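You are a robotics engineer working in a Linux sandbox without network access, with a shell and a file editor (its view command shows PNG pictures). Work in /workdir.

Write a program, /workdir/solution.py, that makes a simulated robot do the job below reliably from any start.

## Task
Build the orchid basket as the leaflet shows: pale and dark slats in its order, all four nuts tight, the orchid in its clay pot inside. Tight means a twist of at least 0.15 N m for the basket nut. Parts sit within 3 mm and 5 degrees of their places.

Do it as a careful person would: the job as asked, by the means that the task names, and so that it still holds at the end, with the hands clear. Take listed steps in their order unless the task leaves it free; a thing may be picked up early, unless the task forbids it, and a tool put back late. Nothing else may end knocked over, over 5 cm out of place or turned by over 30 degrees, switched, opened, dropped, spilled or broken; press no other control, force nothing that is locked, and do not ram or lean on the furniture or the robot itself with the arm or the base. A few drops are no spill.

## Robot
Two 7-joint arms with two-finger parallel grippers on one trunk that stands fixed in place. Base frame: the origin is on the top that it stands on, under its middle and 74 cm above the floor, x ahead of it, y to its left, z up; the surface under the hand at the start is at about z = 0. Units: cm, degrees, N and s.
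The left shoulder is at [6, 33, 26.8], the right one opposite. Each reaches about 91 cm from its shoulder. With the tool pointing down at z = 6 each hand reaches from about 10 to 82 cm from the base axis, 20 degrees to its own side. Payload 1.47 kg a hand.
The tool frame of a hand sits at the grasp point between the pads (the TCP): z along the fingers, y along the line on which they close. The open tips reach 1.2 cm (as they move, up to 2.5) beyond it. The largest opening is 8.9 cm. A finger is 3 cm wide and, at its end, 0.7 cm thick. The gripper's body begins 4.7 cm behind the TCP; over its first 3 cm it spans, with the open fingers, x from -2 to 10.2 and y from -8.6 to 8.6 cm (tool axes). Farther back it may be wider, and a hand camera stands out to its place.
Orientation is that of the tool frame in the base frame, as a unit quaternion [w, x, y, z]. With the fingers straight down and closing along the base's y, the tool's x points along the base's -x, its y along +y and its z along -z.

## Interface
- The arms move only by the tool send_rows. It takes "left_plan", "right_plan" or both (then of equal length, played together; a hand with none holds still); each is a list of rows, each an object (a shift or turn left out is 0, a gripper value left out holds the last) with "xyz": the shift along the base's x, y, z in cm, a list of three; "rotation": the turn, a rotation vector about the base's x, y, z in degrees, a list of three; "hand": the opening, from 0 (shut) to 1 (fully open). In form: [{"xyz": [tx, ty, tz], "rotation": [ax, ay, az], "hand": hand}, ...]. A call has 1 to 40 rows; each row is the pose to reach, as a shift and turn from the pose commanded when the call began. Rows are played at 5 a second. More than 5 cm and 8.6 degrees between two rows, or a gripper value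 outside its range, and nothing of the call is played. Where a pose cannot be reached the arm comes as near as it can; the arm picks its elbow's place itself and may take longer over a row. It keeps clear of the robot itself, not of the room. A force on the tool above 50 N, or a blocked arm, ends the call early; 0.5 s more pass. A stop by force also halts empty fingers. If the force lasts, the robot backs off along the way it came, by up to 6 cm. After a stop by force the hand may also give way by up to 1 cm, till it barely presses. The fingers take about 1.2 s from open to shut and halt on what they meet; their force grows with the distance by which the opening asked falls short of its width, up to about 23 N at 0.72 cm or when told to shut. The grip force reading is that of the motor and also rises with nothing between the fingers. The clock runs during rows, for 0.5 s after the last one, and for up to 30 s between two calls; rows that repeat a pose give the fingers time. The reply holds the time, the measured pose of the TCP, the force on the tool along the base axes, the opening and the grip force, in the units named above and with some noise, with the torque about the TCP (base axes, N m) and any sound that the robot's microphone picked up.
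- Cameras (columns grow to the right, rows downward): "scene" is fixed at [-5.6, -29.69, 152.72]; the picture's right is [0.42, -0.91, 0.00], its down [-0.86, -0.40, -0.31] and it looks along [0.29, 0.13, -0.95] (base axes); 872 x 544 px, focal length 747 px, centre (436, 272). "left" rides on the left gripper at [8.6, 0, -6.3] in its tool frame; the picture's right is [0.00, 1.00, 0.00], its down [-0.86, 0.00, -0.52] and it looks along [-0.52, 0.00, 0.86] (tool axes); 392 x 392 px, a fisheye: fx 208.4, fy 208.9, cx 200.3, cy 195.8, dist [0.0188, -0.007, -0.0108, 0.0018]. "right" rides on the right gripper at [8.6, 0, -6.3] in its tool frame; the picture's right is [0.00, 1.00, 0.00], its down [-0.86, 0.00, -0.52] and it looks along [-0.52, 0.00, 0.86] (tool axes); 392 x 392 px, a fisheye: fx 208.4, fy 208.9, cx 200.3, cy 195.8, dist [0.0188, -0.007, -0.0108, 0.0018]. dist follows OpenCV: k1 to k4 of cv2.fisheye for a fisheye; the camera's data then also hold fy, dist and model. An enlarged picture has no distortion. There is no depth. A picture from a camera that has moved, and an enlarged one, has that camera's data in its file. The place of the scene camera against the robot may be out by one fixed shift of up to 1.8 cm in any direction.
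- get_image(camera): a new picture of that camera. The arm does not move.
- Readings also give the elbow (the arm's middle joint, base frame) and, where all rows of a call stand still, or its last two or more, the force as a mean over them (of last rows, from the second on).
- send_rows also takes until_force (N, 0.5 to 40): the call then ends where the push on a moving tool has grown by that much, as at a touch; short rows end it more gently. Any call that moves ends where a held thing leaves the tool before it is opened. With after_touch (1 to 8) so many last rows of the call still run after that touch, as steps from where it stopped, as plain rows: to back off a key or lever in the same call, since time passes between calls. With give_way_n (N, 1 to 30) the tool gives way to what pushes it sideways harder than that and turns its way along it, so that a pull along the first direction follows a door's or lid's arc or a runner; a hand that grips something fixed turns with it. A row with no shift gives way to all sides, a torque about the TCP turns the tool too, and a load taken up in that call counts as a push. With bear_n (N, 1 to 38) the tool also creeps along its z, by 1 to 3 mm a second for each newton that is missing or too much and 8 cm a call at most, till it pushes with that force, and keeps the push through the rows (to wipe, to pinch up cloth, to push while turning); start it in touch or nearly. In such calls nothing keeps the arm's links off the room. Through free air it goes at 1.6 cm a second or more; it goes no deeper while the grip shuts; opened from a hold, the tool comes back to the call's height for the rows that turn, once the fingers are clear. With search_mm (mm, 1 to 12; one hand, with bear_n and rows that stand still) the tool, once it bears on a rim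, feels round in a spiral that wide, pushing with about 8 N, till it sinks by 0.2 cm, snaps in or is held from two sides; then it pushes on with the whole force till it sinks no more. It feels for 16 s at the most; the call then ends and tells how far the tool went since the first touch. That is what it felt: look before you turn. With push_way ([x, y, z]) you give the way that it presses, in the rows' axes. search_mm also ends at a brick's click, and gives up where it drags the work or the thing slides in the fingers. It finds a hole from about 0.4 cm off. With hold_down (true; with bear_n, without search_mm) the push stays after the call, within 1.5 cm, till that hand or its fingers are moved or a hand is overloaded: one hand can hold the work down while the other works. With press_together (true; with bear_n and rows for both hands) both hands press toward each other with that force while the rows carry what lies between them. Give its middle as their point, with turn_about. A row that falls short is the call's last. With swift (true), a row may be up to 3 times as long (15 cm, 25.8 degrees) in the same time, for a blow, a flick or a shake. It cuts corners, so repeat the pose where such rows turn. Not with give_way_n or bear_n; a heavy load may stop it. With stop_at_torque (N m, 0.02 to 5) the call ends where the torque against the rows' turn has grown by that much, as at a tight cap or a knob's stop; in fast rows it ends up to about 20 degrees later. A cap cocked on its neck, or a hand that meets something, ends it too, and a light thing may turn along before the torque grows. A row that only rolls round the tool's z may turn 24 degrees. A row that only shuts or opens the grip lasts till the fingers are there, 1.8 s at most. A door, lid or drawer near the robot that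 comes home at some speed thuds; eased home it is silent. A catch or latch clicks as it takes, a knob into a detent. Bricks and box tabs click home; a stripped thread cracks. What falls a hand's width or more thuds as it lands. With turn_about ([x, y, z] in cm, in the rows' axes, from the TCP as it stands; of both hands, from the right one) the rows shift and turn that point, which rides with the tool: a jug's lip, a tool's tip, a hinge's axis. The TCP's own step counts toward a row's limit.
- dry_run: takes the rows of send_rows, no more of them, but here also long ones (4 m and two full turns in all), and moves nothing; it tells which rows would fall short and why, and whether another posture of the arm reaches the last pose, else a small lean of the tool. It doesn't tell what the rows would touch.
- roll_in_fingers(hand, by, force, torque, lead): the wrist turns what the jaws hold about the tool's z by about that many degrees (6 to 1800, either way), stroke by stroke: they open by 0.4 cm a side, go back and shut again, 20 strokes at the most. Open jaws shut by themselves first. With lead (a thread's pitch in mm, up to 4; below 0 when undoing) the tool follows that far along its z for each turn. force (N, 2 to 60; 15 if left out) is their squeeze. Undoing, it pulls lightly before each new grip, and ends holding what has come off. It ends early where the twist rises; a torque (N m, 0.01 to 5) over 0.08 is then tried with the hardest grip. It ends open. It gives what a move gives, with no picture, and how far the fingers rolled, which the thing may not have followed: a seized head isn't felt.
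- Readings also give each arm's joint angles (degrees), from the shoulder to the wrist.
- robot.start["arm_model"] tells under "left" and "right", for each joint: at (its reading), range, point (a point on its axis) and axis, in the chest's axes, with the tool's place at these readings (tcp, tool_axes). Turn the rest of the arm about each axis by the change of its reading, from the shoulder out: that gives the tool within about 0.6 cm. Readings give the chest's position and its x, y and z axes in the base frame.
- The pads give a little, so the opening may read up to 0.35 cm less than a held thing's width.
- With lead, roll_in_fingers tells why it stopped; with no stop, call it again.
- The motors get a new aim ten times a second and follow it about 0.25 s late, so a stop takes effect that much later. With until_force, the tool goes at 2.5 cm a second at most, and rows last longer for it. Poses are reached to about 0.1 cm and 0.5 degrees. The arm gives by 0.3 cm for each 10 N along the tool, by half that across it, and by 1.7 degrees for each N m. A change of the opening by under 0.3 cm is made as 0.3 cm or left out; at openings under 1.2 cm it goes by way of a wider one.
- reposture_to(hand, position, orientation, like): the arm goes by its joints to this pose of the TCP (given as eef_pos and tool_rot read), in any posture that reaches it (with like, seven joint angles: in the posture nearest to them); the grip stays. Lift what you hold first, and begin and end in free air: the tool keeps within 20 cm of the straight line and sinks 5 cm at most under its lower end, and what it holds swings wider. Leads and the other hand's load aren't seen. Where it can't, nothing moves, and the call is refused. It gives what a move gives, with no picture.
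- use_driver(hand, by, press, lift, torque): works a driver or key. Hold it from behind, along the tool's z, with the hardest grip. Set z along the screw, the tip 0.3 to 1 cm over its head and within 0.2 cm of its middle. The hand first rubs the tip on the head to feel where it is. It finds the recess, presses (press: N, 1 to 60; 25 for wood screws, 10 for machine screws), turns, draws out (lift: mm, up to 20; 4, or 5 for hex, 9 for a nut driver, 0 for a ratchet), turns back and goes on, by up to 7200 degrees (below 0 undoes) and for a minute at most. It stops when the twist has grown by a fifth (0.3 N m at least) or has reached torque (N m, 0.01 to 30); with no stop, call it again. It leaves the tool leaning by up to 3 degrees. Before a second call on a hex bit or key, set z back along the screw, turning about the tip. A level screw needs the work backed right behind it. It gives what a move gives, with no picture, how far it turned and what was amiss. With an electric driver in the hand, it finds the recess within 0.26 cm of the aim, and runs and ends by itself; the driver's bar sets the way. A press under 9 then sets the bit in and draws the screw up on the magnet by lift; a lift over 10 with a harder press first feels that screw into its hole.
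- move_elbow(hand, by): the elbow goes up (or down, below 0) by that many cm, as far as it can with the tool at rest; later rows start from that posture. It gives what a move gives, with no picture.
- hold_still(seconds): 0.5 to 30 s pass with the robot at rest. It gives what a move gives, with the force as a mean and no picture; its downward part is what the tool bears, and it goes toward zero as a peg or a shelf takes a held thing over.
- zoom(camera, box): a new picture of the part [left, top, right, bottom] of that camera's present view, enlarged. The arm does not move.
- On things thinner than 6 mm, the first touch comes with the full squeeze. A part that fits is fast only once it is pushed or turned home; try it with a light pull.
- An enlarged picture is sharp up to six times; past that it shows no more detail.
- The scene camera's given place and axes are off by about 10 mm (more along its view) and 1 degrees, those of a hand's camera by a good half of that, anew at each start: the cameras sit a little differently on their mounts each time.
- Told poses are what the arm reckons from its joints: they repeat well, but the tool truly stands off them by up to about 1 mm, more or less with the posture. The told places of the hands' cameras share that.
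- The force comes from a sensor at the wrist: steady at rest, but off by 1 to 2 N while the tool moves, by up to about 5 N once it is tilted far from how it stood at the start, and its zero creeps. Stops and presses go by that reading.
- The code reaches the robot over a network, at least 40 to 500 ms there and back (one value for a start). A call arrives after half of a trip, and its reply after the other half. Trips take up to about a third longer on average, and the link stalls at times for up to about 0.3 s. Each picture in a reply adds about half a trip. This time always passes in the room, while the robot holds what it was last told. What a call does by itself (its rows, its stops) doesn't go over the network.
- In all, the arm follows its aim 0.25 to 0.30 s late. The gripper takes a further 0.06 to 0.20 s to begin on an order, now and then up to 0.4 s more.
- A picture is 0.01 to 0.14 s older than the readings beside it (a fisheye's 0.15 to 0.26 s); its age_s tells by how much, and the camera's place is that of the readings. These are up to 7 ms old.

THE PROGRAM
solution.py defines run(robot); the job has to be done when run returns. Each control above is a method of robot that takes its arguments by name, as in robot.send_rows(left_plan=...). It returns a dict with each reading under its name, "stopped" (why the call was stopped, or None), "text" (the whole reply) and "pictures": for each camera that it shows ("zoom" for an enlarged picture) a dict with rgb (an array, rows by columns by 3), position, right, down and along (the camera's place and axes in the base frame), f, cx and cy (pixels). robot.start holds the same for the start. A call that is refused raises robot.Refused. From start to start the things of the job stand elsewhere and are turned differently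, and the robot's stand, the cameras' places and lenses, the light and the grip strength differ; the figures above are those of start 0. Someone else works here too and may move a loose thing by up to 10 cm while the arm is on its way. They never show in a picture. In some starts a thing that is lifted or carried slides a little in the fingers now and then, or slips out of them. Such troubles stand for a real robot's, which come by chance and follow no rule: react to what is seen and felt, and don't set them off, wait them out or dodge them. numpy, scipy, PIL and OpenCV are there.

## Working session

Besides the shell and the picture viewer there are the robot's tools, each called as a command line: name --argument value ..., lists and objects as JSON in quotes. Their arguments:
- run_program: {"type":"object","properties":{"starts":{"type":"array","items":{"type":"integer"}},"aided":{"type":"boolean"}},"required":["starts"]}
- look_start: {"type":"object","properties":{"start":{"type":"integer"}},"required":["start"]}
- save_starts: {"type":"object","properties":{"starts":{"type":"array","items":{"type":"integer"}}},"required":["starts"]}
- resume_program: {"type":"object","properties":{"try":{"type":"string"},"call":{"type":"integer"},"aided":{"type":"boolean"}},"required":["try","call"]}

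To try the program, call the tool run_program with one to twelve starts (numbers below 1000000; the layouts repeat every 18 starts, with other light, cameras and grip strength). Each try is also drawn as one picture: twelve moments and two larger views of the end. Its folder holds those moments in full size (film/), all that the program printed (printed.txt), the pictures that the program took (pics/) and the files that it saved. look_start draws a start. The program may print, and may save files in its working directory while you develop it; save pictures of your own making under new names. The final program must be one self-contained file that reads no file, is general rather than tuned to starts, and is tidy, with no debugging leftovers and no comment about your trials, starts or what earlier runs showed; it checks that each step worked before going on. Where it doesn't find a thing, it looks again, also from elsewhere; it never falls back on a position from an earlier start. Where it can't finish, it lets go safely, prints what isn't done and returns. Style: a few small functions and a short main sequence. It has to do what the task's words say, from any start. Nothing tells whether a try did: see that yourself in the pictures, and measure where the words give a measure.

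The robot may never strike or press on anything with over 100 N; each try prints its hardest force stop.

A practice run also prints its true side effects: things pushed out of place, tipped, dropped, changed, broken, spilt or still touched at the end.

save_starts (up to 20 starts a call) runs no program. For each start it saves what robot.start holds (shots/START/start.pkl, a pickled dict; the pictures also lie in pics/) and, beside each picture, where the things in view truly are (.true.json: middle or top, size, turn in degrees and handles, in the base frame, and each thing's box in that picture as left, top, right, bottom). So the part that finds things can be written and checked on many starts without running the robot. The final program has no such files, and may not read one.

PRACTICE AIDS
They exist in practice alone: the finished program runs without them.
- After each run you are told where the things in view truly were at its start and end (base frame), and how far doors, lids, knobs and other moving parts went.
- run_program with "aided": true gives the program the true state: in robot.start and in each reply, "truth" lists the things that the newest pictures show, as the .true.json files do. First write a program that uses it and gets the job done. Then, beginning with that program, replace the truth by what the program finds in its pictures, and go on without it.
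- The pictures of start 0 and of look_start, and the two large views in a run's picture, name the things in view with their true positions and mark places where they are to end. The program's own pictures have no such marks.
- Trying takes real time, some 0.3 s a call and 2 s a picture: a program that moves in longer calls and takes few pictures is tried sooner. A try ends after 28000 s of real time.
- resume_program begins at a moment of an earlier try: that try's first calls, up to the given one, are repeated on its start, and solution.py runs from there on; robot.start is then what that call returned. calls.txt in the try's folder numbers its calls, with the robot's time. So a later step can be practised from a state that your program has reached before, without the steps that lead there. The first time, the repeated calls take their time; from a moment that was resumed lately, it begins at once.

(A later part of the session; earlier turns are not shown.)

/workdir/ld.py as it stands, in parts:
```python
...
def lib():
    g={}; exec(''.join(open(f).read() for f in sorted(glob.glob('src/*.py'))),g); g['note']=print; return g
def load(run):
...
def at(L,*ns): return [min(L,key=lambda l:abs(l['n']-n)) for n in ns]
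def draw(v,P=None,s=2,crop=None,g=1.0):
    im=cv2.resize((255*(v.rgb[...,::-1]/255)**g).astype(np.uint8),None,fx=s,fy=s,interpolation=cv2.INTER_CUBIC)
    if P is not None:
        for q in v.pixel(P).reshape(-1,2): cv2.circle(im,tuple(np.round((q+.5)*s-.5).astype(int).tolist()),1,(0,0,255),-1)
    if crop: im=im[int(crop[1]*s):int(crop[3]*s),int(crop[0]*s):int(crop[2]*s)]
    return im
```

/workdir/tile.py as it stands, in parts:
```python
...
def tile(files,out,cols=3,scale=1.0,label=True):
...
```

```bash
cd /workdir && cat src/h_steps* dev.py mk.sh exp14b.py
```

```text
# ---------------------------------------------------------------- the steps of the leaflet

def assemble(hands, goals, insert, is_in_place):
    """Fetches a part and inserts it, until a look shows it in its place."""
    for _ in range(4):
        errand = hands.fetch(goals)
        for attempt in range(4):
            if errand.held and is_fit_to_use(errand.hold, errand.thing.kind):
                insert(hands, errand, attempt)
                errand.arm.move(errand.arm.pose.at(errand.grasp.travel), 3.0)
        if errand.held:
            hands.table.missed.append((errand.arm, hands.pose_for(errand)))
            hands.put_down(errand, errand.thing)
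        elif is_in_place(hands, errand):
            return errand
    raise Failed(f"the {goals[0].kind} part does not go into its place")


def study_floor(hands):
    if hands.table.basket is None:
        raise Failed("the basket's floor is not to be seen")
    basket = hands.table.basket
    arm = hands.use(min(hands.arms, key=lambda arm: abs(gap(arm.shoulder, basket.place) - 40)))
    azimuth = bearing(basket.place - arm.shoulder)
    view = hands.locate_basket(arm, Pose(at_height(basket.place, TRAVEL), azimuth + wrap(basket.yaw - azimuth, 90)))
    hands.table.basket = along_grain(view, hands.table.basket)


def lower_pot(hands, errand, attempt):
    arm = errand.arm
    hands.locate_basket(arm, hands.pose_for(errand).at(errand.grasp.travel))
    seat = hands.pose_for(errand)
    above = hands.pose_for(errand, FLOOR_TOP + 1.5)
    if errand.held and arm.swing(seat.at(errand.grasp.travel)) and arm.feel(above) and arm.settle(above):
        arm.feel(seat.at(seat.place[2] - 0.6), step=0.25)
        note("   pot seated", arm.pose.place - seat.place)
        if arm.is_at(seat, 0.3):
            arm.grip(errand.grasp.opening)


def pot_is_seated(hands, errand):
    pots = Plan(hands.locate_basket(errand.arm, hands.pose_for(errand).at(TRAVEL))).pots(FLOOR_TOP)
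    note("   pot is at", [(pot.place - hands.table.basket.place, pot.score) for pot in pots])
    return any(gap(pot.place, hands.table.basket.place) < 0.7 for pot in pots)


def thread_slat(hands, errand, attempt):
    arm, inward = errand.arm, np.sign(errand.goal.local(np.zeros(2))[1])
    if hands.aim(errand, ROD_OFFSET, 1.9 * inward):
        arm.move(hands.pose_for(errand, ROD_TOP + 1.7))
        if arm.settle(hands.pose_for(errand, ROD_TOP + 0.7)):
            seat = hands.pose_for(errand).place[2]
            for force in (4.0, 6.0, 8.0):
                arm.feel(arm.pose.at(max(seat - 0.5, LOWEST)), force=force)
                note("   low", arm.pose.place[2], "foot", arm.pose.place[2] - errand.hold.place[2], "seat", seat, arm.read("force"), arm.read("wrist_torque"))
                if arm.pose.place[2] < max(seat, LOWEST) + 0.45:
                    break
            if arm.pose.place[2] < max(seat, LOWEST) + 0.45:
                arm.grip(SLAT_WIDTH + 0.6)


def slat_is_laid(hands, errand):
    errand.arm.swing(hands.pose_for(errand).at(TRAVEL))
    view, goal = errand.arm.look(), hands.table.basket.locate(errand.goal)
    top = grid(goal.place, 4.5, 0.6, 0.3, goal.place[2] + SLAT_HEIGHT, goal.yaw)
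    note("   laid", view.sample(top, colour_classes(view.rgb)[goal.kind]).mean())
    return view.sample(top, colour_classes(view.rgb)[goal.kind]).mean() > 0.7


def screw_nut(hands, errand, attempt):
    arm = errand.arm
    if hands.aim(errand, 0.0, 0.0) and arm.settle(hands.pose_for(errand, ROD_TOP + 0.3)):
        started = hands.pose_for(errand, ROD_TOP - 0.45).place[2]
        arm.feel(hands.pose_for(errand, ROD_TOP - 0.9), step=0.2)
        note("   nut foot", arm.pose.place[2] - errand.hold.place[2], arm.read("force"))
        if errand.held and arm.pose.place[2] > started:
            arm.play([{}] * 10, bear_n=8, search_mm=4)
            note("   searched", arm.pose.place[2] - errand.hold.place[2], arm.read("force"))
        if errand.held and arm.pose.place[2] < started and tighten(arm):
            hands.table.capped.append(tuple(errand.goal.place[:2]))


def tighten(arm):
    """Runs a started nut down until it is tight; one that binds early is taken off again."""
    total, stops = 0.0, 0
    for _ in range(12):
        rolled, stop = arm.roll(360.0)
        total += rolled
        stops = stops * (rolled < 90) + 1 if "torque asked" in (stop or "") else 0
        if stop:
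            note("   rolled", rolled, total, stop, arm.pose.place, arm.width)
        if stops == 2:
            break
    if stops == 2 and total < 1080:
        arm.roll(-total - 360.0)
    return stops == 2 and total >= 1080


def nut_is_tight(hands, errand):
    corner = tuple(errand.goal.place[:2])
    view = hands.locate_basket(errand.arm, hands.pose_for(errand).at(TRAVEL))
    note("   nut seen", fit_rods(view, hands.table.basket, [corner], [corner]).score)
    return corner in hands.table.capped


def lower_orchid(hands, errand, attempt):
    arm, over = errand.arm, hands.pose_for(errand).at(errand.grasp.travel)
    hands.locate_basket(arm, over, 11.0 * np.sign(Thing("", over.place, over.yaw).local(arm.shoulder)[1]))
    seat, above = hands.pose_for(errand), hands.pose_for(errand, FLOOR_TOP + POT_HEIGHT + 1.0)
    if errand.held and arm.swing(seat.at(errand.grasp.travel)) and arm.feel(above) and arm.settle(above):
        arm.feel(seat.at(seat.place[2] - 0.2))
        note("   orchid seated", arm.pose.place - seat.place, arm.read("force"), arm.read("wrist_torque"), arm.read("joint angles"))
        if arm.pose.place[2] < seat.place[2] + 2.0:
            arm.grip(errand.grasp.opening)


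def orchid_stands(hands, errand):
    goal = hands.table.basket.locate(errand.goal)
    orchid = measure(errand.arm.look(), goal)
    note("   orchid is at", orchid and (orchid.place - goal.place, wrap(orchid.yaw - goal.yaw)))
    return orchid is not None and gap(orchid.place, goal.place) < 1.0


def turn_orchid(hands, errand):
    """True if the orchid in its pot is turned as it should be; otherwise turns it by its cane."""
    arm, goal = errand.arm, hands.table.basket.locate(errand.goal)
    orchid = measure(arm.look(), goal)
    if orchid is None or abs(wrap(orchid.yaw - goal.yaw)) < 2.5:
        return orchid is not None
    pose = orchid.hand(errand.hold)
    note("   turning the orchid", wrap(orchid.yaw - goal.yaw))
    if arm.settle(pose.drawn_to(pose.place[2] + HOVER)) and arm.feel(pose):
        arm.grip(errand.grasp.squeeze)
        arm.move(replace(orchid, yaw=goal.yaw).hand(errand.hold), 0.2, rest=2)
        arm.grip(errand.grasp.opening)
    arm.rise(errand.grasp.travel)
    return False


def seat_pot(hands):
    assemble(hands, Thing("pot", FLOOR_TOP * UP, 0.0, 0.0).turned(), lower_pot, pot_is_seated)


def lay_slats(hands, layer):
    for goal in slat_places(layer):
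        note("layer", layer, goal.place)
        assemble(hands, goal.turned(), thread_slat, slat_is_laid)
        hands.table.laid.append(goal)


def fit_nut(hands, corner):
    """Prefers the turns of the hand in which its camera has room to swing with the strokes."""
    note("layer nut", corner)
    basket, grasp = hands.table.basket, GRASPS["nut"]
    obstacles = hands.table.obstacles([basket])
    goals = Thing("nut", at_height(corner, STACK_TOP)).turned()
    for goal in goals:
        poses = [basket.locate(goal).hand(Pose(grasp.height * UP, turn)) for turn in range(-90, 91, 30)]
        goal.score = 8 * ramp(min(clearance(pose, grasp.opening, obstacles) for pose in poses), 2.0, -2.0)
    assemble(hands, goals, screw_nut, nut_is_tight)


def plant_orchid(hands):
    """The flowers go along the top slats, to the left as in the leaflet."""
    goals = [Thing("orchid", (FLOOR_TOP + POT_BOTTOM) * UP, yaw, 5.0 * (heading(hands.table.basket.yaw + yaw)[1] < 0))
             for yaw in (0.0, 180.0)]
    errand = assemble(hands, goals, lower_orchid, orchid_stands)
    for _ in range(3):
        if turn_orchid(hands, errand):
            return
    raise Failed("the orchid does not stay turned along the top slats")


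def run(robot):
    hands = Hands(robot)
    DEV['hands'] = hands
    try:
        hands.survey()
        report(hands)
        for arm in hands.arms:
            hands.calibrate(arm)
        study_floor(hands)
        seat_pot(hands)
        for layer in range(len(LAYERS)):
            lay_slats(hands, layer)
        for corner in CORNERS:
            fit_nut(hands, corner)
        plant_orchid(hands)
        note("ALL DONE")
    except (Failed, robot.Refused) as trouble:
        note("Not done:", trouble)
    hands.let_go()
    dump(hands)

# ---- dev harness
import pickle, time
np.set_printoptions(precision=2, suppress=True, linewidth=170)
LOG=[]; TM={}; EL=[]; DEV={}; CALLS=[]
TXT=open('notes.txt','w')
def note(*a):
    a=['%4d #%d'%(DEV.get('t',0),DEV['spy'].n),*[('%.2f'%x if isinstance(x,(float,np.floating)) else x) for x in a]]
    print(*a,file=TXT,flush=True)
    if str(a[1]).startswith(('Not','ALL')): print(*a)
class Spy:
    def __init__(s,robot): s.robot=robot; s.start=robot.start; s.Refused=robot.Refused; s.n=0; s.last=dict(robot.start); DEV['spy']=s
    def __getattr__(s,name):
        def f(**kw):
            import inspect; t0=DEV.get('t',0)
            r=getattr(s.robot,name)(**kw); s.n+=1; s.last.update(r); DEV['t']=s.last['t']; EL.append((s.n,*s.last['left_elbow'],*s.last['left_eef_pos'],*s.last['left_joint angles']))
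            TM[name]=TM.get(name,0)+DEV['t']-t0
            CALLS.append(dict(n=s.n,name=name,kw={k:(v if not k.endswith('_plan') else (len(v),v[-1])) for k,v in kw.items()},r={k:v for k,v in r.items() if k not in('pictures','truth','text')}))
            for k,p in r['pictures'].items():
                fr=inspect.stack(0); side=kw['camera']
                if side=='scene': continue
                arm=fr[1].frame.f_locals.get('self'); fr=fr[1:]
                q={a:b for a,b in p.items() if a!='rgb'}
                LOG.append(dict(q,file='%03d_%s.png'%(s.n,k),n=s.n,tag='/'.join(x.function for x in fr[2:4]),side=side,mount=getattr(arm,'mount',None),pos=s.last[side+'_eef_pos'],quat=s.last[side+'_tool_rot'],width=s.last[side+'_grip_width'],truth=r.get('truth'),dev=dict(DEV.get('info',{}))))
            if r['stopped'] and 'as much as was asked' not in r['stopped']: note('STOP',s.n,name,r['stopped'],s.last['left_eef_pos'],s.last['right_eef_pos'])
            if name=='roll_in_fingers' and 'fingers rolled' not in r: note('KEYS',list(r)); r['fingers rolled']=float(r['text'].split('fingers rolled:')[1].split()[0])
            return r
        return f
def save():
    try: scene_zoom(DEV['spy'],DEV['hands'].table.basket.place+UP*10,13)
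    except Exception as e: print('no zoom',e)
    pickle.dump(LOG,open('log.pkl','wb')); pickle.dump(EL,open('el.pkl','wb')); pickle.dump(CALLS,open('calls.pkl','wb')); TXT.close()
    h=DEV.get('hands'); print('max elbow y',max(e[2] for e in EL),'side',h and h.table.sides[1],'cpu',round(time.process_time()),{k:round(v) for k,v in TM.items()})
def show(a,tag=''):
    p=a.pose; note(tag,'#%d'%DEV['spy'].n,a.side,p.place,'yaw %.1f lean %.1f tw %.0f'%(p.yaw,p.lean,a.twist(p)),'el',a.read('elbow'),'F',a.read('force'),'w',a.width)
def true(name,near):
    T=[t for t in DEV['spy'].last['truth']+DEV['spy'].start['truth'] if name in t['name']]
    t=min(T,key=lambda t:gap(t['centre'],near)); return Thing(name,np.array(t['centre']),t['yaw'])
def scene_zoom(robot,P,half):
    v=View(robot.start['pictures']['scene'],np.zeros(6)) if 'scene' in robot.start['pictures'] else View(robot.get_image(camera='scene')['pictures']['scene'],np.zeros(6))
    q=v.pixel(np.array(P,float)); h=half*v.focal[0]/((np.array(P)-v.eye)@v.axes[:,2])
    return robot.zoom(camera='scene',box=np.clip([q[0]-h*1.6,q[1]-h,q[0]+h*1.6,q[1]+h],0,[872,544,872,544]).tolist())
def nearest_yaw(a,c,y,period=180): az=bearing(c-a.shoulder); return az+wrap(y-az,period)
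_run=globals().get('run')
def run(robot):
    robot=Spy(robot)
    try: (globals().get('main') or _run)(robot)
    finally: save()
def report(h):
    T=h.table; note('survey',{k:len(T.parts(k)) for k in ('pale','dark','nut','pot','orchid')},'sides',np.array(T.sides),'leaflet',np.min(T.leaflet,0)[:2] if T.leaflet else None,np.max(T.leaflet,0)[:2] if T.leaflet else None,'basket',T.basket and (T.basket.place[:2],float(T.basket.yaw)),[(t.kind,t.place[:2],float(t.yaw)) for t in T.things if t.kind in('pot','orchid','nut')])
def dump(h):
    T=h.table; f=lambda t:(t.kind,t.place.tolist(),float(t.yaw),float(t.score))
    S=dict(things=[f(t) for t in T.things],basket=f(T.basket),leaflet=[list(map(float,e)) for e in T.leaflet],sides=list(map(float,T.sides)),laid=len(T.laid),capped=[tuple(map(float,c)) for c in T.capped],mounts=[a.mount.tolist() for a in h.arms])
    open('state.txt','w').write(repr(S))
#!/bin/bash
cat src/[a-z]_*.py dev.py $1 > solution.py; python3 -m py_compile solution.py
def quick(robot):
    h=Hands(robot); DEV['hands']=h; f=np.array(robot.start['pictures']['scene']['position'])
    k=min(MOUNTS,key=lambda k:abs(k-f).max()); assert abs(k-f).max()<.02; DEV['start']=MOUNTS[k][0]
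    for a,m in zip(h.arms,MOUNTS[k][1]): a.mount=np.array(m)
    h.survey(); report(h); study_floor(h); return h
def topple(h,e,tw,z,lean=72.):
    T=h.table; a=e.arm; ob=T.obstacles(); K=cKDTree(ob[:,:2]); best=None
    for P in grid((42,np.mean(T.sides)),12,44,2,0).reshape(-1,3):
        p=Pose(at_height(P,z),bearing(P-a.shoulder)+tw,lean); room=min(K.query(P[:2])[0],11)
        if room>5:
            c=T.effort(a,p,e.thing.part,ob)*2-room
            if c<np.inf and(best is None or c<best[0]): best=(c,p)
    if best is None: note('no topple spot',tw); return topple(h,e,tw*.5,z,lean) if abs(tw)>5 else None
    p=best[1]; ok=a.swing(p.at(e.grasp.travel)); show(a,'topple'); 
    if ok: ok=a.feel(p,step=1)
    show(a,'low %s'%ok); a.grip(e.grasp.opening); a.rise(25); a.swing(Pose(at_height(p.place,25),p.yaw-tw)); f=T.take_in(a.look())
    note('toppled',[t for t in f if t.part==e.thing.part and gap(t.place,p.place)<10]); return p
def main(robot):
    h=quick(robot); T=h.table; s=DEV['start']; tw=(90,120,-120,80,-80)[s%5]; old=T.parts
    ng=Thing('nut',at_height(CORNERS[0],STACK_TOP),0,0.).turned()+Thing('nut',at_height(CORNERS[3],STACK_TOP),0,0.).turned()
    def only(kind):
        others=list(old(kind)); T.parts=lambda k:[t for t in old(k) if k!=kind or not any(o.is_same(t) for o in others)]
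    def pot():
        e=h.fetch(Thing("pot", FLOOR_TOP * UP, 0.0, 0.0).turned())
        if topple(h,e,tw*.6,4.5) is None: raise Failed('no spot')
        seat_pot(h); print('pot ok',DEV['t'])
    def nut():
        e=h.fetch(ng); only('nut')
        if topple(h,e,-tw,2.8) is None: raise Failed('no spot')
        if s%2==0:
            t=h.look_over(h.plan(T.parts('nut'),ng))[0]; note('first',t); e2=h.plan([replace(t,yaw=t.yaw+180)],ng)
            if e2 and t.kind!='nut' and h.hover(e2) and h.pick(e2): topple(h,e2,tw,2.8,62.)
        e=h.fetch(ng); print('nut ok',DEV['t']); h.put_down(e,e.thing)
    def slats():
        kind=('pale','dark')[s%2]; goals=slat_places(0 if kind=='pale' else 2)[0].turned()
        for k in range(6):
            e=h.fetch(goals); a=e.arm; P=e.thing.place
            if k==0: only(kind)
            a.move(a.pose.at(14),3.0); a.play([{'hand':2.3/8.9}]); a.call('hold_still',seconds=.5); a.grip(3.3); a.rise(25); T.take_in(a.look())
            t=true(kind,P); note('dropped',t.place-P)
        e=h.fetch(goals); print('slats ok',DEV['t'])
    for f in((nut,pot) if s in(26,36,48) else (nut,slats)):
        try: f()
        except (Failed,robot.Refused,AttributeError,IndexError) as e: note('Not done',f.__name__,e); h.let_go()
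    h.let_go(); dump(h)
```

```bash
cd /workdir && cut -c1-260 runs/023_start42/notes.txt | tail -70; echo ------; cut -c1-260 runs/023_start43/notes.txt | grep -n -B12 -A8 STOP
```

```text
  87 #28 survey {'pale': 8, 'dark': 6, 'nut': 6, 'pot': 1, 'orchid': 1} sides [-75.05  48.63] leaflet [ 53.51 -37.13] [55.04 -0.88] basket (array([ 36.29, -12.88]), 0.0) [('nut', array([40.31, 30.7 ]), 0.0), ('nut', array([38.06, 30.7 ]), 0.0), ('orchid', arra
  96 #31    basket [ 35.99 -13.08] 0.00 0.44
  96 #32    basket [ 35.87 -13.05] -0.04 0.88
  96 #32 grain 5.88 4.37 -0.04
 102 #36    nut nut 0.00 1.00
 116 #39    nut nut 0.01 1.00
 127 #44    pick nut right [ 45.49 -58.57   3.  ] yaw -30.00 tw 2.92 hold 0.00 0.00 cost 20.45 w 2.49 True 
 127 #44 no topple spot 120
 127 #44 no topple spot 60.00
 127 #44 no topple spot 30.00
 127 #44 no topple spot 15.00
 127 #44 no topple spot 7.50
 127 #44 no topple spot 3.75
 127 #44 Not done nut no spot
 127 #44    put down nut [ 45.49 -58.57   0.  ] 330.00 0.00
 138 #46    at [ 0.02 -0.04 -0.04] True
 181 #65    pick pale right [27.96 -0.2   2.7 ] yaw -6.82 tw -63.04 hold 0.00 0.00 cost 11.31 w 2.00 True 
 189 #71 dropped [ 0.04 -0.    0.6 ]
 213 #78    not gripped 1.21
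 217 #80    pick pale right [22.82  2.62  3.6 ] yaw 1.40 tw -63.34 hold -5.50 0.00 cost 34.11 w 3.32 False LOST
 245 #90    measured None
 249 #91    tipped over [ 0.01  2.99 -0.11]
 249 #91    not taken Thing(kind='pale', place=array([28.02,  2.68,  0.  ]), yaw=np.float64(0.0), score=np.float32(0.6677028))
 263 #98    not taken Thing(kind='pale', place=array([28.02,  2.68,  0.  ]), yaw=np.float64(180.0), score=np.float32(0.6677028))
 284 #103    measured None
 291 #105    tipped over [-0.03 -0.01  0.03]
 291 #105    not taken Thing(kind='pale', place=array([21.42,  0.64,  0.  ]), yaw=np.float64(0.0), score=np.float32(0.86854696))
 335 #121    pick pale left [20.16  2.16  2.7 ] yaw 178.18 tw -116.47 hold 1.50 0.00 cost 24.08 w 2.00 True 
 342 #127 dropped [ 6.34 -2.32  0.6 ]
 373 #138    pick pale left [20.12  2.25  2.7 ] yaw -176.63 tw -111.29 hold 1.50 0.00 cost 23.94 w 2.00 True 
 380 #144 dropped [-1.02  4.86  0.6 ]
 380 #144    survey [Thing(kind='pale', place=array([20.72,  7.25,  0.  ]), yaw=np.float64(4.0), score=np.float32(0.6556248))]
 447 #167    survey [Thing(kind='pale', place=array([20.66,  6.99,  0.  ]), yaw=np.float64(4.0), score=np.float32(0.62674934))]
 538 #199    survey [Thing(kind='pale', place=array([20.43,  7.18,  0.  ]), yaw=np.float64(4.0), score=np.float32(0.6374317))]
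 626 #232    no plan Thing(kind='pale', place=array([20.3 ,  6.99,  0.  ]), yaw=np.float64(4.0), score=np.float32(0.62998724))
 626 #232 Not done slats no pale part could be picked up
------
15- 124 #47    at [ 0.05 -0.06  0.  ] True
16- 169 #68    pick dark right [28.76  7.9   2.7 ] yaw 169.79 tw 108.89 hold -2.80 0.00 cost 10.67 w 2.00 True 
17- 175 #74 dropped [-0.11  0.    0.6 ]
18- 213 #90    pick dark left [27.73  8.03  2.7 ] yaw -10.51 tw 38.48 hold 1.50 0.00 cost 9.65 w 2.00 True 
19- 220 #96 dropped [ 0.15 -0.2   0.6 ]
20- 243 #104    pick dark left [27.91  7.89  2.7 ] yaw -10.27 tw 38.63 hold 1.50 0.00 cost 8.95 w 2.00 True 
21- 251 #110 dropped [ 0.17 -0.06  0.6 ]
22- 274 #118    pick dark left [28.13  7.8   2.7 ] yaw -10.71 tw 38.01 hold 1.50 0.00 cost 10.05 w 2.00 True 
23- 281 #124 dropped [0.34 0.02 1.  ]
24- 296 #128    measured None
25- 303 #130    tipped over [-0.03  0.    0.06]
26- 303 #130    not taken Thing(kind='dark', place=array([26.8 ,  8.08,  0.  ]), yaw=np.float64(0.0), score=np.float32(0.85807025))
27: 340 #147 STOP 147 send_rows stopped in row 13 (left hand): the force on the tool passed its limit at 50 N (the readings are from after the stop); the commanded pose is now the measured one [28.48, 6.45, 2.88] [24.34, -31.36, 33.97]
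28- 343 #148    pick dark left [28.47  6.44  2.7 ] yaw 0.60 tw 50.39 hold 1.50 0.00 cost 21.52 w 3.27 True LOST
29- 377 #161    pick dark right [27.02  6.35  2.7 ] yaw 0.84 tw -61.05 hold 0.00 0.00 cost 22.45 w 3.27 True LOST
30- 403 #169    pick dark right [27.04  6.35  2.7 ] yaw -179.26 tw 118.88 hold 0.00 0.00 cost 22.39 w 3.27 True LOST
31- 435 #181    pick dark left [28.46  6.4   2.7 ] yaw -179.21 tw -129.37 hold -1.50 0.00 cost 24.05 w 3.27 True LOST
32- 461 #189    pick dark left [24.12  6.35  2.7 ] yaw 0.75 tw 56.54 hold -2.80 0.00 cost 27.25 w 3.27 True LOST
33- 484 #197    pick dark left [28.52  6.44  2.7 ] yaw 0.74 tw 50.46 hold 1.50 0.00 cost 27.98 w 3.27 True LOST
34- 517 #210    pick dark right [27.    6.36  2.7 ] yaw 0.80 tw -61.11 hold 0.00 0.00 cost 29.27 w 3.27 True LOST
35- 517 #211    survey [Thing(kind='dark', place=array([27.05,  6.19,  0.  ]), yaw=np.float64(0.0), score=np.float32(0.9413485))]
```

```bash
cd /workdir && grep -h -c . runs/023_*/notes.txt; grep -n "tipped\|on its head\|REFUSED\|STOP\|no topple\|not taken\|no plan\|LOST" runs/023_*/notes.txt | cut -c1-230
```

```text
40
54
41
36
45
49
48
39
38
runs/023_start36/notes.txt:20: 224 #77    nut nut on its head 0.03 1.00
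runs/023_start36/notes.txt:22: 237 #80    nut nut on its head 0.05 0.93
runs/023_start36/notes.txt:23: 237 #80    measured Thing(kind='nut on its head', place=array([ 41.11, -28.16,   0.  ]), yaw=30.0, score=np.float32(0.9999831))
runs/023_start36/notes.txt:24: 260 #88    pick nut on its head right [ 41.61 -28.45   2.82] yaw -30.00 tw -37.28 hold 0.58 -8.00 cost 31.66 w 2.49 False 
runs/023_start40/notes.txt:8: 114 #44 no topple spot -90
runs/023_start40/notes.txt:9: 114 #44 no topple spot -45.00
runs/023_start40/notes.txt:10: 114 #44 no topple spot -22.50
runs/023_start40/notes.txt:11: 114 #44 no topple spot -11.25
runs/023_start40/notes.txt:12: 114 #44 no topple spot -5.62
runs/023_start40/notes.txt:13: 114 #44 no topple spot -2.81
runs/023_start40/notes.txt:17: 156 #59    pick pale left [28.27 -0.01  2.7 ] yaw 6.97 tw 62.98 hold -1.50 0.00 cost 21.27 w 3.27 True LOST
runs/023_start40/notes.txt:21: 223 #87    tipped over [-0.02 -0.   -0.01]
runs/023_start40/notes.txt:22: 223 #87    not taken Thing(kind='pale', place=array([24.9 , -2.01,  0.  ]), yaw=np.float64(164.0), score=np.float32(0.8303132))
runs/023_start40/notes.txt:26: 300 #118    tipped over [-0.06  0.   -0.02]
runs/023_start40/notes.txt:27: 300 #118    not taken Thing(kind='pale', place=array([24.98,  1.01,  0.  ]), yaw=np.float64(340.0), score=np.float32(0.87383914))
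runs/023_start40/notes.txt:35: 435 #177    tipped over [-0.    0.05 -0.04]
runs/023_start40/notes.txt:36: 435 #177    not taken Thing(kind='pale', place=array([24.48, -1.83,  0.  ]), yaw=np.float64(168.0), score=np.float32(0.87280035))
runs/023_start42/notes.txt:8: 127 #44 no topple spot 120
runs/023_start42/notes.txt:9: 127 #44 no topple spot 60.00
runs/023_start42/notes.txt:10: 127 #44 no topple spot 30.00
runs/023_start42/notes.txt:11: 127 #44 no topple spot 15.00
runs/023_start42/notes.txt:12: 127 #44 no topple spot 7.50
runs/023_start42/notes.txt:13: 127 #44 no topple spot 3.75
runs/023_start42/notes.txt:20: 217 #80    pick pale right [22.82  2.62  3.6 ] yaw 1.40 tw -63.34 hold -5.50 0.00 cost 34.11 w 3.32 False LOST
runs/023_start42/notes.txt:22: 249 #91    tipped over [ 0.01  2.99 -0.11]
runs/023_start42/notes.txt:23: 249 #91    not taken Thing(kind='pale', place=array([28.02,  2.68,  0.  ]), yaw=np.float64(0.0), score=np.float32(0.6677028))
runs/023_start42/notes.txt:24: 263 #98    not taken Thing(kind='pale', place=array([28.02,  2.68,  0.  ]), yaw=np.float64(180.0), score=np.float32(0.6677028))
runs/023_start42/notes.txt:26: 291 #105    tipped over [-0.03 -0.01  0.03]
runs/023_start42/notes.txt:27: 291 #105    not taken Thing(kind='pale', place=array([21.42,  0.64,  0.  ]), yaw=np.float64(0.0), score=np.float32(0.86854696))
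runs/023_start42/notes.txt:35: 626 #232    no plan Thing(kind='pale', place=array([20.3 ,  6.99,  0.  ]), yaw=np.float64(4.0), score=np.float32(0.62998724))
runs/023_start43/notes.txt:8: 113 #45 no topple spot -80
runs/023_start43/notes.txt:9: 113 #45 no topple spot -40.00
runs/023_start43/notes.txt:10: 113 #45 no topple spot -20.00
runs/023_start43/notes.txt:11: 113 #45 no topple spot -10.00
runs/023_start43/notes.txt:12: 113 #45 no topple spot -5.00
runs/023_start43/notes.txt:25: 303 #130    tipped over [-0.03  0.    0.06]
runs/023_start43/notes.txt:26: 303 #130    not taken Thing(kind='dark', place=array([26.8 ,  8.08,  0.  ]), yaw=np.float64(0.0), score=np.float32(0.85807025))
runs/023_start43/notes.txt:27: 340 #147 STOP 147 send_rows stopped in row 13 (left hand): the force on the tool passed its limit at 50 N (the readings are from after the stop); the commanded pose is now the measured one [28.48, 6.
runs/023_start43/notes.txt:28: 343 #148    pick dark left [28.47  6.44  2.7 ] yaw 0.60 tw 50.39 hold 1.50 0.00 cost 21.52 w 3.27 True LOST
runs/023_start43/notes.txt:29: 377 #161    pick dark right [27.02  6.35  2.7 ] yaw 0.84 tw -61.05 hold 0.00 0.00 cost 22.45 w 3.27 True LOST
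runs/023_start43/notes.txt:30: 403 #169    pick dark right [27.04  6.35  2.7 ] yaw -179.26 tw 118.88 hold 0.00 0.00 cost 22.39 w 3.27 True LOST
runs/023_start43/notes.txt:31: 435 #181    pick dark left [28.46  6.4   2.7 ] yaw -179.21 tw -129.37 hold -1.50 0.00 cost 24.05 w 3.27 True LOST
runs/023_start43/notes.txt:32: 461 #189    pick dark left [24.12  6.35  2.7 ] yaw 0.75 tw 56.54 hold -2.80 0.00 cost 27.25 w 3.27 True LOST
runs/023_start43/notes.txt:33: 484 #197    pick dark left [28.52  6.44  2.7 ] yaw 0.74 tw 50.46 hold 1.50 0.00 cost 27.98 w 3.27 True LOST
runs/023_start43/notes.txt:34: 517 #210    pick dark right [27.    6.36  2.7 ] yaw 0.80 tw -61.11 hold 0.00 0.00 cost 29.27 w 3.27 True LOST
runs/023_start43/notes.txt:38: 646 #263    pick dark left [28.39  6.24  2.7 ] yaw 178.66 tw -131.25 hold -1.50 0.00 cost 30.40 w 3.27 True LOST
runs/023_start43/notes.txt:39: 678 #275    pick dark right [26.98  6.25  2.7 ] yaw 178.57 tw 116.70 hold 0.00 0.00 cost 30.52 w 3.27 True LOST
runs/023_start46/notes.txt:19: 210 #74    nut nut on its head 0.03 1.00
runs/023_start46/notes.txt:21: 221 #76    nut nut on its head 0.05 0.90
runs/023_start46/notes.txt:22: 221 #76    measured Thing(kind='nut on its head', place=array([ 43.36, -34.02,   0.  ]), yaw=0.0, score=np.float32(0.9999995))
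runs/023_start46/notes.txt:23: 243 #84    pick nut on its head right [ 43.94 -34.02   2.82] yaw 0.00 tw 1.54 hold 0.58 -8.00 cost 31.65 w 2.44 False 
runs/023_start48/notes.txt:18: 218 #82    nut nut on its head 0.03 1.00
runs/023_start48/notes.txt:20: 231 #85    nut nut on its head 0.06 1.00
runs/023_start48/notes.txt:21: 231 #85    measured Thing(kind='nut on its head', place=array([41.1 ,  7.82,  0.  ]), yaw=330.0, score=np.float32(0.9999995))
runs/023_start48/notes.txt:22: 252 #93    pick nut on its head left [41.1   7.24  2.82] yaw -90.00 tw -53.70 hold 0.58 -8.00 cost 32.05 w 2.44 False 
runs/023_start49/notes.txt:34: 479 #187    tipped over [-0.04 -0.02  0.04]
runs/023_start49/notes.txt:35: 479 #187    not taken Thing(kind='dark', place=array([ 29.81, -24.3 ,   0.  ]), yaw=np.float64(332.0), score=np.float32(0.8348955))
runs/023_start53/notes.txt:26: 326 #133 STOP 133 send_rows stopped in row 4 (left hand): the held thing left the tool; the commanded pose is now the measured one [34.37, 65.02, 9.67] [24.4, -31.38, 34.02]
runs/023_start53/notes.txt:27: 328 #134    pick dark left [34.28 65.09  2.7 ] yaw 12.39 tw -36.24 hold 0.00 0.00 cost 20.87 w 0.00 True LOST
```

```bash
cd /workdir && cat ld.py tile.py; python3 - <<'E'
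import pickle,numpy as np
np.set_printoptions(precision=2,suppress=True)
C=pickle.load(open('runs/023_start43/calls.pkl','rb'))
for c in C:
    if 126<=c['n']<=163:
        r=c['r']; s='left' if ('left_plan' in c['kw'] or c['kw'].get('hand')=='left' or c['kw'].get('camera')=='left') else 'right'
        print(c['n'],c['name'],{k:(v if not k.endswith('_plan') else v[0]) for k,v in c['kw'].items() if k not in('position','orientation','like')},r.get(s+'_eef_pos'),r.get(s+'_force'),r.get(s+'_grip_width'),(r.get('stopped') or '')[:90])
E
```

```text
import glob,pickle,cv2,numpy as np
def lib():
    g={}; exec(''.join(open(f).read() for f in sorted(glob.glob('src/*.py'))),g); g['note']=print; return g
def load(run):
    run=glob.glob('runs/%s*'%run)[0]
    L=pickle.load(open(run+'/log.pkl','rb'))
    F=[f for f in sorted(glob.glob(run+'/pics/*.png'),key=lambda f:int(f.split('/')[-1].split('_')[0])) if '/000_' not in f]
    k=0
    for l in L:
        import json
        while k<len(F):
            f=F[k]; k+=1
            j=f[:-3]+'json'
            try: J=json.load(open(j))
            except Exception: continue
            if np.allclose(J['position'],l['position'],atol=.03) and abs(J['f']-l['f'])<.5: break
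        l['file']=f; l['rgb']=cv2.imread(f)[...,::-1]
    return L
np.set_printoptions(precision=2, suppress=True, linewidth=170)
def at(L,*ns): return [min(L,key=lambda l:abs(l['n']-n)) for n in ns]
def draw(v,P=None,s=2,crop=None,g=1.0):
    im=cv2.resize((255*(v.rgb[...,::-1]/255)**g).astype(np.uint8),None,fx=s,fy=s,interpolation=cv2.INTER_CUBIC)
    if P is not None:
        for q in v.pixel(P).reshape(-1,2): cv2.circle(im,tuple(np.round((q+.5)*s-.5).astype(int).tolist()),1,(0,0,255),-1)
    if crop: im=im[int(crop[1]*s):int(crop[3]*s),int(crop[0]*s):int(crop[2]*s)]
    return im
import sys,cv2,numpy as np
def tile(files,out,cols=3,scale=1.0,label=True):
    ims=[]
    for f in files:
        im=cv2.imread(f) if isinstance(f,str) else f
        if scale!=1: im=cv2.resize(im,None,fx=scale,fy=scale,interpolation=cv2.INTER_CUBIC if scale>1 else cv2.INTER_AREA)
        im=im.copy()
        if label and isinstance(f,str): cv2.putText(im,f.split('/')[-1][:-4],(3,12),0,0.4,(0,0,255),1)
        ims.append(im)
    h=max(i.shape[0] for i in ims); w=max(i.shape[1] for i in ims)
    rows=(len(ims)+cols-1)//cols
    M=np.zeros((rows*h,cols*w,3),np.uint8)
    for k,i in enumerate(ims): M[k//cols*h:k//cols*h+i.shape[0],k%cols*w:k%cols*w+i.shape[1]]=i
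    cv2.imwrite(out,M)
if __name__=='__main__':
    tile(sys.argv[3:],'v/t.png',int(sys.argv[1]),float(sys.argv[2]))
126 get_image {'camera': 'left'} None None None 
127 send_rows {'left_plan': 32, 'until_force': 4.0} [24.03, 8.11, 10.2] [-0.3, -0.1, -0.1] 3.27 
128 get_image {'camera': 'left'} None None None 
129 send_rows {'left_plan': 14, 'until_force': 4.0} [24.0, 8.06, 3.44] [-0.5, -0.5, -0.1] 3.27 
130 send_rows {'left_plan': 11, 'until_force': 4.0} [23.97, 5.08, 4.61] [-0.1, 0.0, -0.2] 3.27 
131 send_rows {'left_plan': 7} [23.81, 5.16, 24.92] [-0.1, 0.0, -0.1] 3.27 
132 reposture_to {'hand': 'left'} [38.28, 22.02, 27.99] [-0.1, -0.3, 0.1] 3.27 
133 reposture_to {'hand': 'left'} [39.06, 44.84, 31.02] [-0.1, -0.1, 0.2] 3.27 
134 reposture_to {'hand': 'left'} [24.95, 63.75, 34.08] [-0.5, -0.3, 0.0] 3.27 
135 reposture_to {'hand': 'right'} [31.75, -14.54, 29.46] [-0.4, 0.3, 0.1] 3.27 
136 reposture_to {'hand': 'right'} [24.1, 8.05, 24.98] [-0.5, 0.2, -0.2] 3.27 
137 get_image {'camera': 'right'} None None None 
138 reposture_to {'hand': 'right'} [31.76, -14.55, 29.46] [-0.1, 0.3, 0.0] 3.27 
139 reposture_to {'hand': 'right'} [24.29, -31.39, 33.96] [-0.1, 0.5, 0.0] 3.27 
140 reposture_to {'hand': 'left'} [39.03, 46.51, 31.01] [-0.3, -0.4, 0.0] 3.27 
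141 reposture_to {'hand': 'left'} [40.16, 24.47, 28.02] [-0.2, -0.5, 0.0] 3.27 
142 reposture_to {'hand': 'left'} [28.45, 6.39, 25.0] [-0.1, -0.2, 0.2] 3.27 
143 send_rows {'left_plan': 32, 'until_force': 4.0} [28.41, 6.38, 10.24] [-0.2, -0.3, -0.1] 3.27 
144 get_image {'camera': 'left'} None None None 
145 send_rows {'left_plan': 4} [28.4, 6.34, 9.18] [-0.2, -0.3, 0.2] 3.27 
146 send_rows {'left_plan': 3} [28.52, 6.44, 9.16] [0.0, -0.2, -0.2] 3.27 
147 send_rows {'left_plan': 13, 'until_force': 4.0} [28.48, 6.45, 2.88] [-0.3, -0.2, 0.1] 3.27 stopped in row 13 (left hand): the force on the tool passed its limit at 50 N (the reading
148 send_rows {'left_plan': 8} [28.41, 6.44, 24.99] [0.1, -0.2, 0.0] 3.27 
149 get_image {'camera': 'left'} None None None 
150 reposture_to {'hand': 'left'} [40.25, 24.52, 28.0] [0.1, -0.1, 0.1] 3.27 
151 reposture_to {'hand': 'left'} [38.99, 46.51, 30.97] [-0.1, -0.8, 0.2] 3.27 
152 reposture_to {'hand': 'left'} [25.09, 63.7, 33.99] [-0.3, -0.2, 0.3] 3.27 
153 reposture_to {'hand': 'right'} [32.28, -15.62, 29.46] [-0.2, 0.5, -0.3] 3.27 
154 reposture_to {'hand': 'right'} [26.81, 6.57, 24.99] [-0.3, 0.0, -0.3] 3.27 
155 get_image {'camera': 'right'} None None None 
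156 send_rows {'right_plan': 32, 'until_force': 4.0} [27.04, 6.37, 10.25] [-0.3, 0.0, -0.2] 3.27 
157 get_image {'camera': 'right'} None None None 
158 send_rows {'right_plan': 4} [26.95, 6.35, 9.15] [-0.3, 0.3, 0.0] 3.27 
159 send_rows {'right_plan': 3} [27.07, 6.37, 9.27] [-0.3, 0.5, -0.6] 3.27 
160 send_rows {'right_plan': 14, 'until_force': 4.0} [27.04, 6.34, 2.88] [-0.6, 0.3, 0.5] 3.27 stopped in row 14 (right hand): the force on the tool changed by as much as was asked; the
161 send_rows {'right_plan': 8} [27.04, 6.3, 25.04] [-0.4, 0.1, -0.4] 3.27 
162 get_image {'camera': 'right'} None None None 
163 reposture_to {'hand': 'right'} [26.93, 6.38, 24.99] [-0.3, 0.0, 0.0] 3.27 
```

```bash
cd /workdir && python3 - <<'E'
from ld import *; from tile import tile
g=lib(); L=load('023_start43')
ims=[draw(g['View'](l,l['mount']),s=1.6) for l in at(L,128,144,157)]
for l in at(L,128,144,157):
    print(l['n'],[(t['name'],t['centre'],t.get('yaw')) for t in (l['truth'] or []) if abs(t['centre'][0]-26)<9 and abs(t['centre'][1]-6)<7])
L=load('023_start42')
ims+=[draw(g['View'](l,l['mount']),s=1.6) for l in at(L,76,144,232)]
for l in at(L,76,144,232):
    print(l['n'],[(t['name'],t['centre'],t.get('yaw')) for t in (l['truth'] or []) if abs(t['centre'][0]-24)<9 and abs(t['centre'][1]-6)<8])
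tile(ims,'v.png',3)
E
```

```text
128 [('dark basket slat', [27.0, 8.1, 1.0], -1.0), ('dark basket slat', [23.9, 2.7, 0.6], -2.0)]
144 [('dark basket slat', [27.0, 6.4, 0.6], 1.0), ('dark basket slat', [23.9, 2.7, 0.6], -2.0)]
157 [('dark basket slat', [27.0, 6.4, 0.6], 1.0), ('dark basket slat', [23.9, 2.7, 0.6], -2.0)]
75 [('pale basket slat', [28.3, 3.1, 1.1], 1.0), ('pale basket slat', [32.5, 5.4, 0.6], 3.0), ('pale basket slat', [24.1, 10.6, 0.6], 7.0)]
144 [('pale basket slat', [20.6, 7.2, 0.6], 5.0), ('pale basket slat', [32.5, 5.6, 0.6], 3.0), ('pale basket slat', [24.1, 10.6, 0.6], 7.0)]
232 [('pale basket slat', [20.6, 7.2, 0.6], 5.0), ('pale basket slat', [32.5, 5.6, 0.6], 3.0), ('pale basket slat', [24.1, 10.6, 0.6], 7.0)]
```

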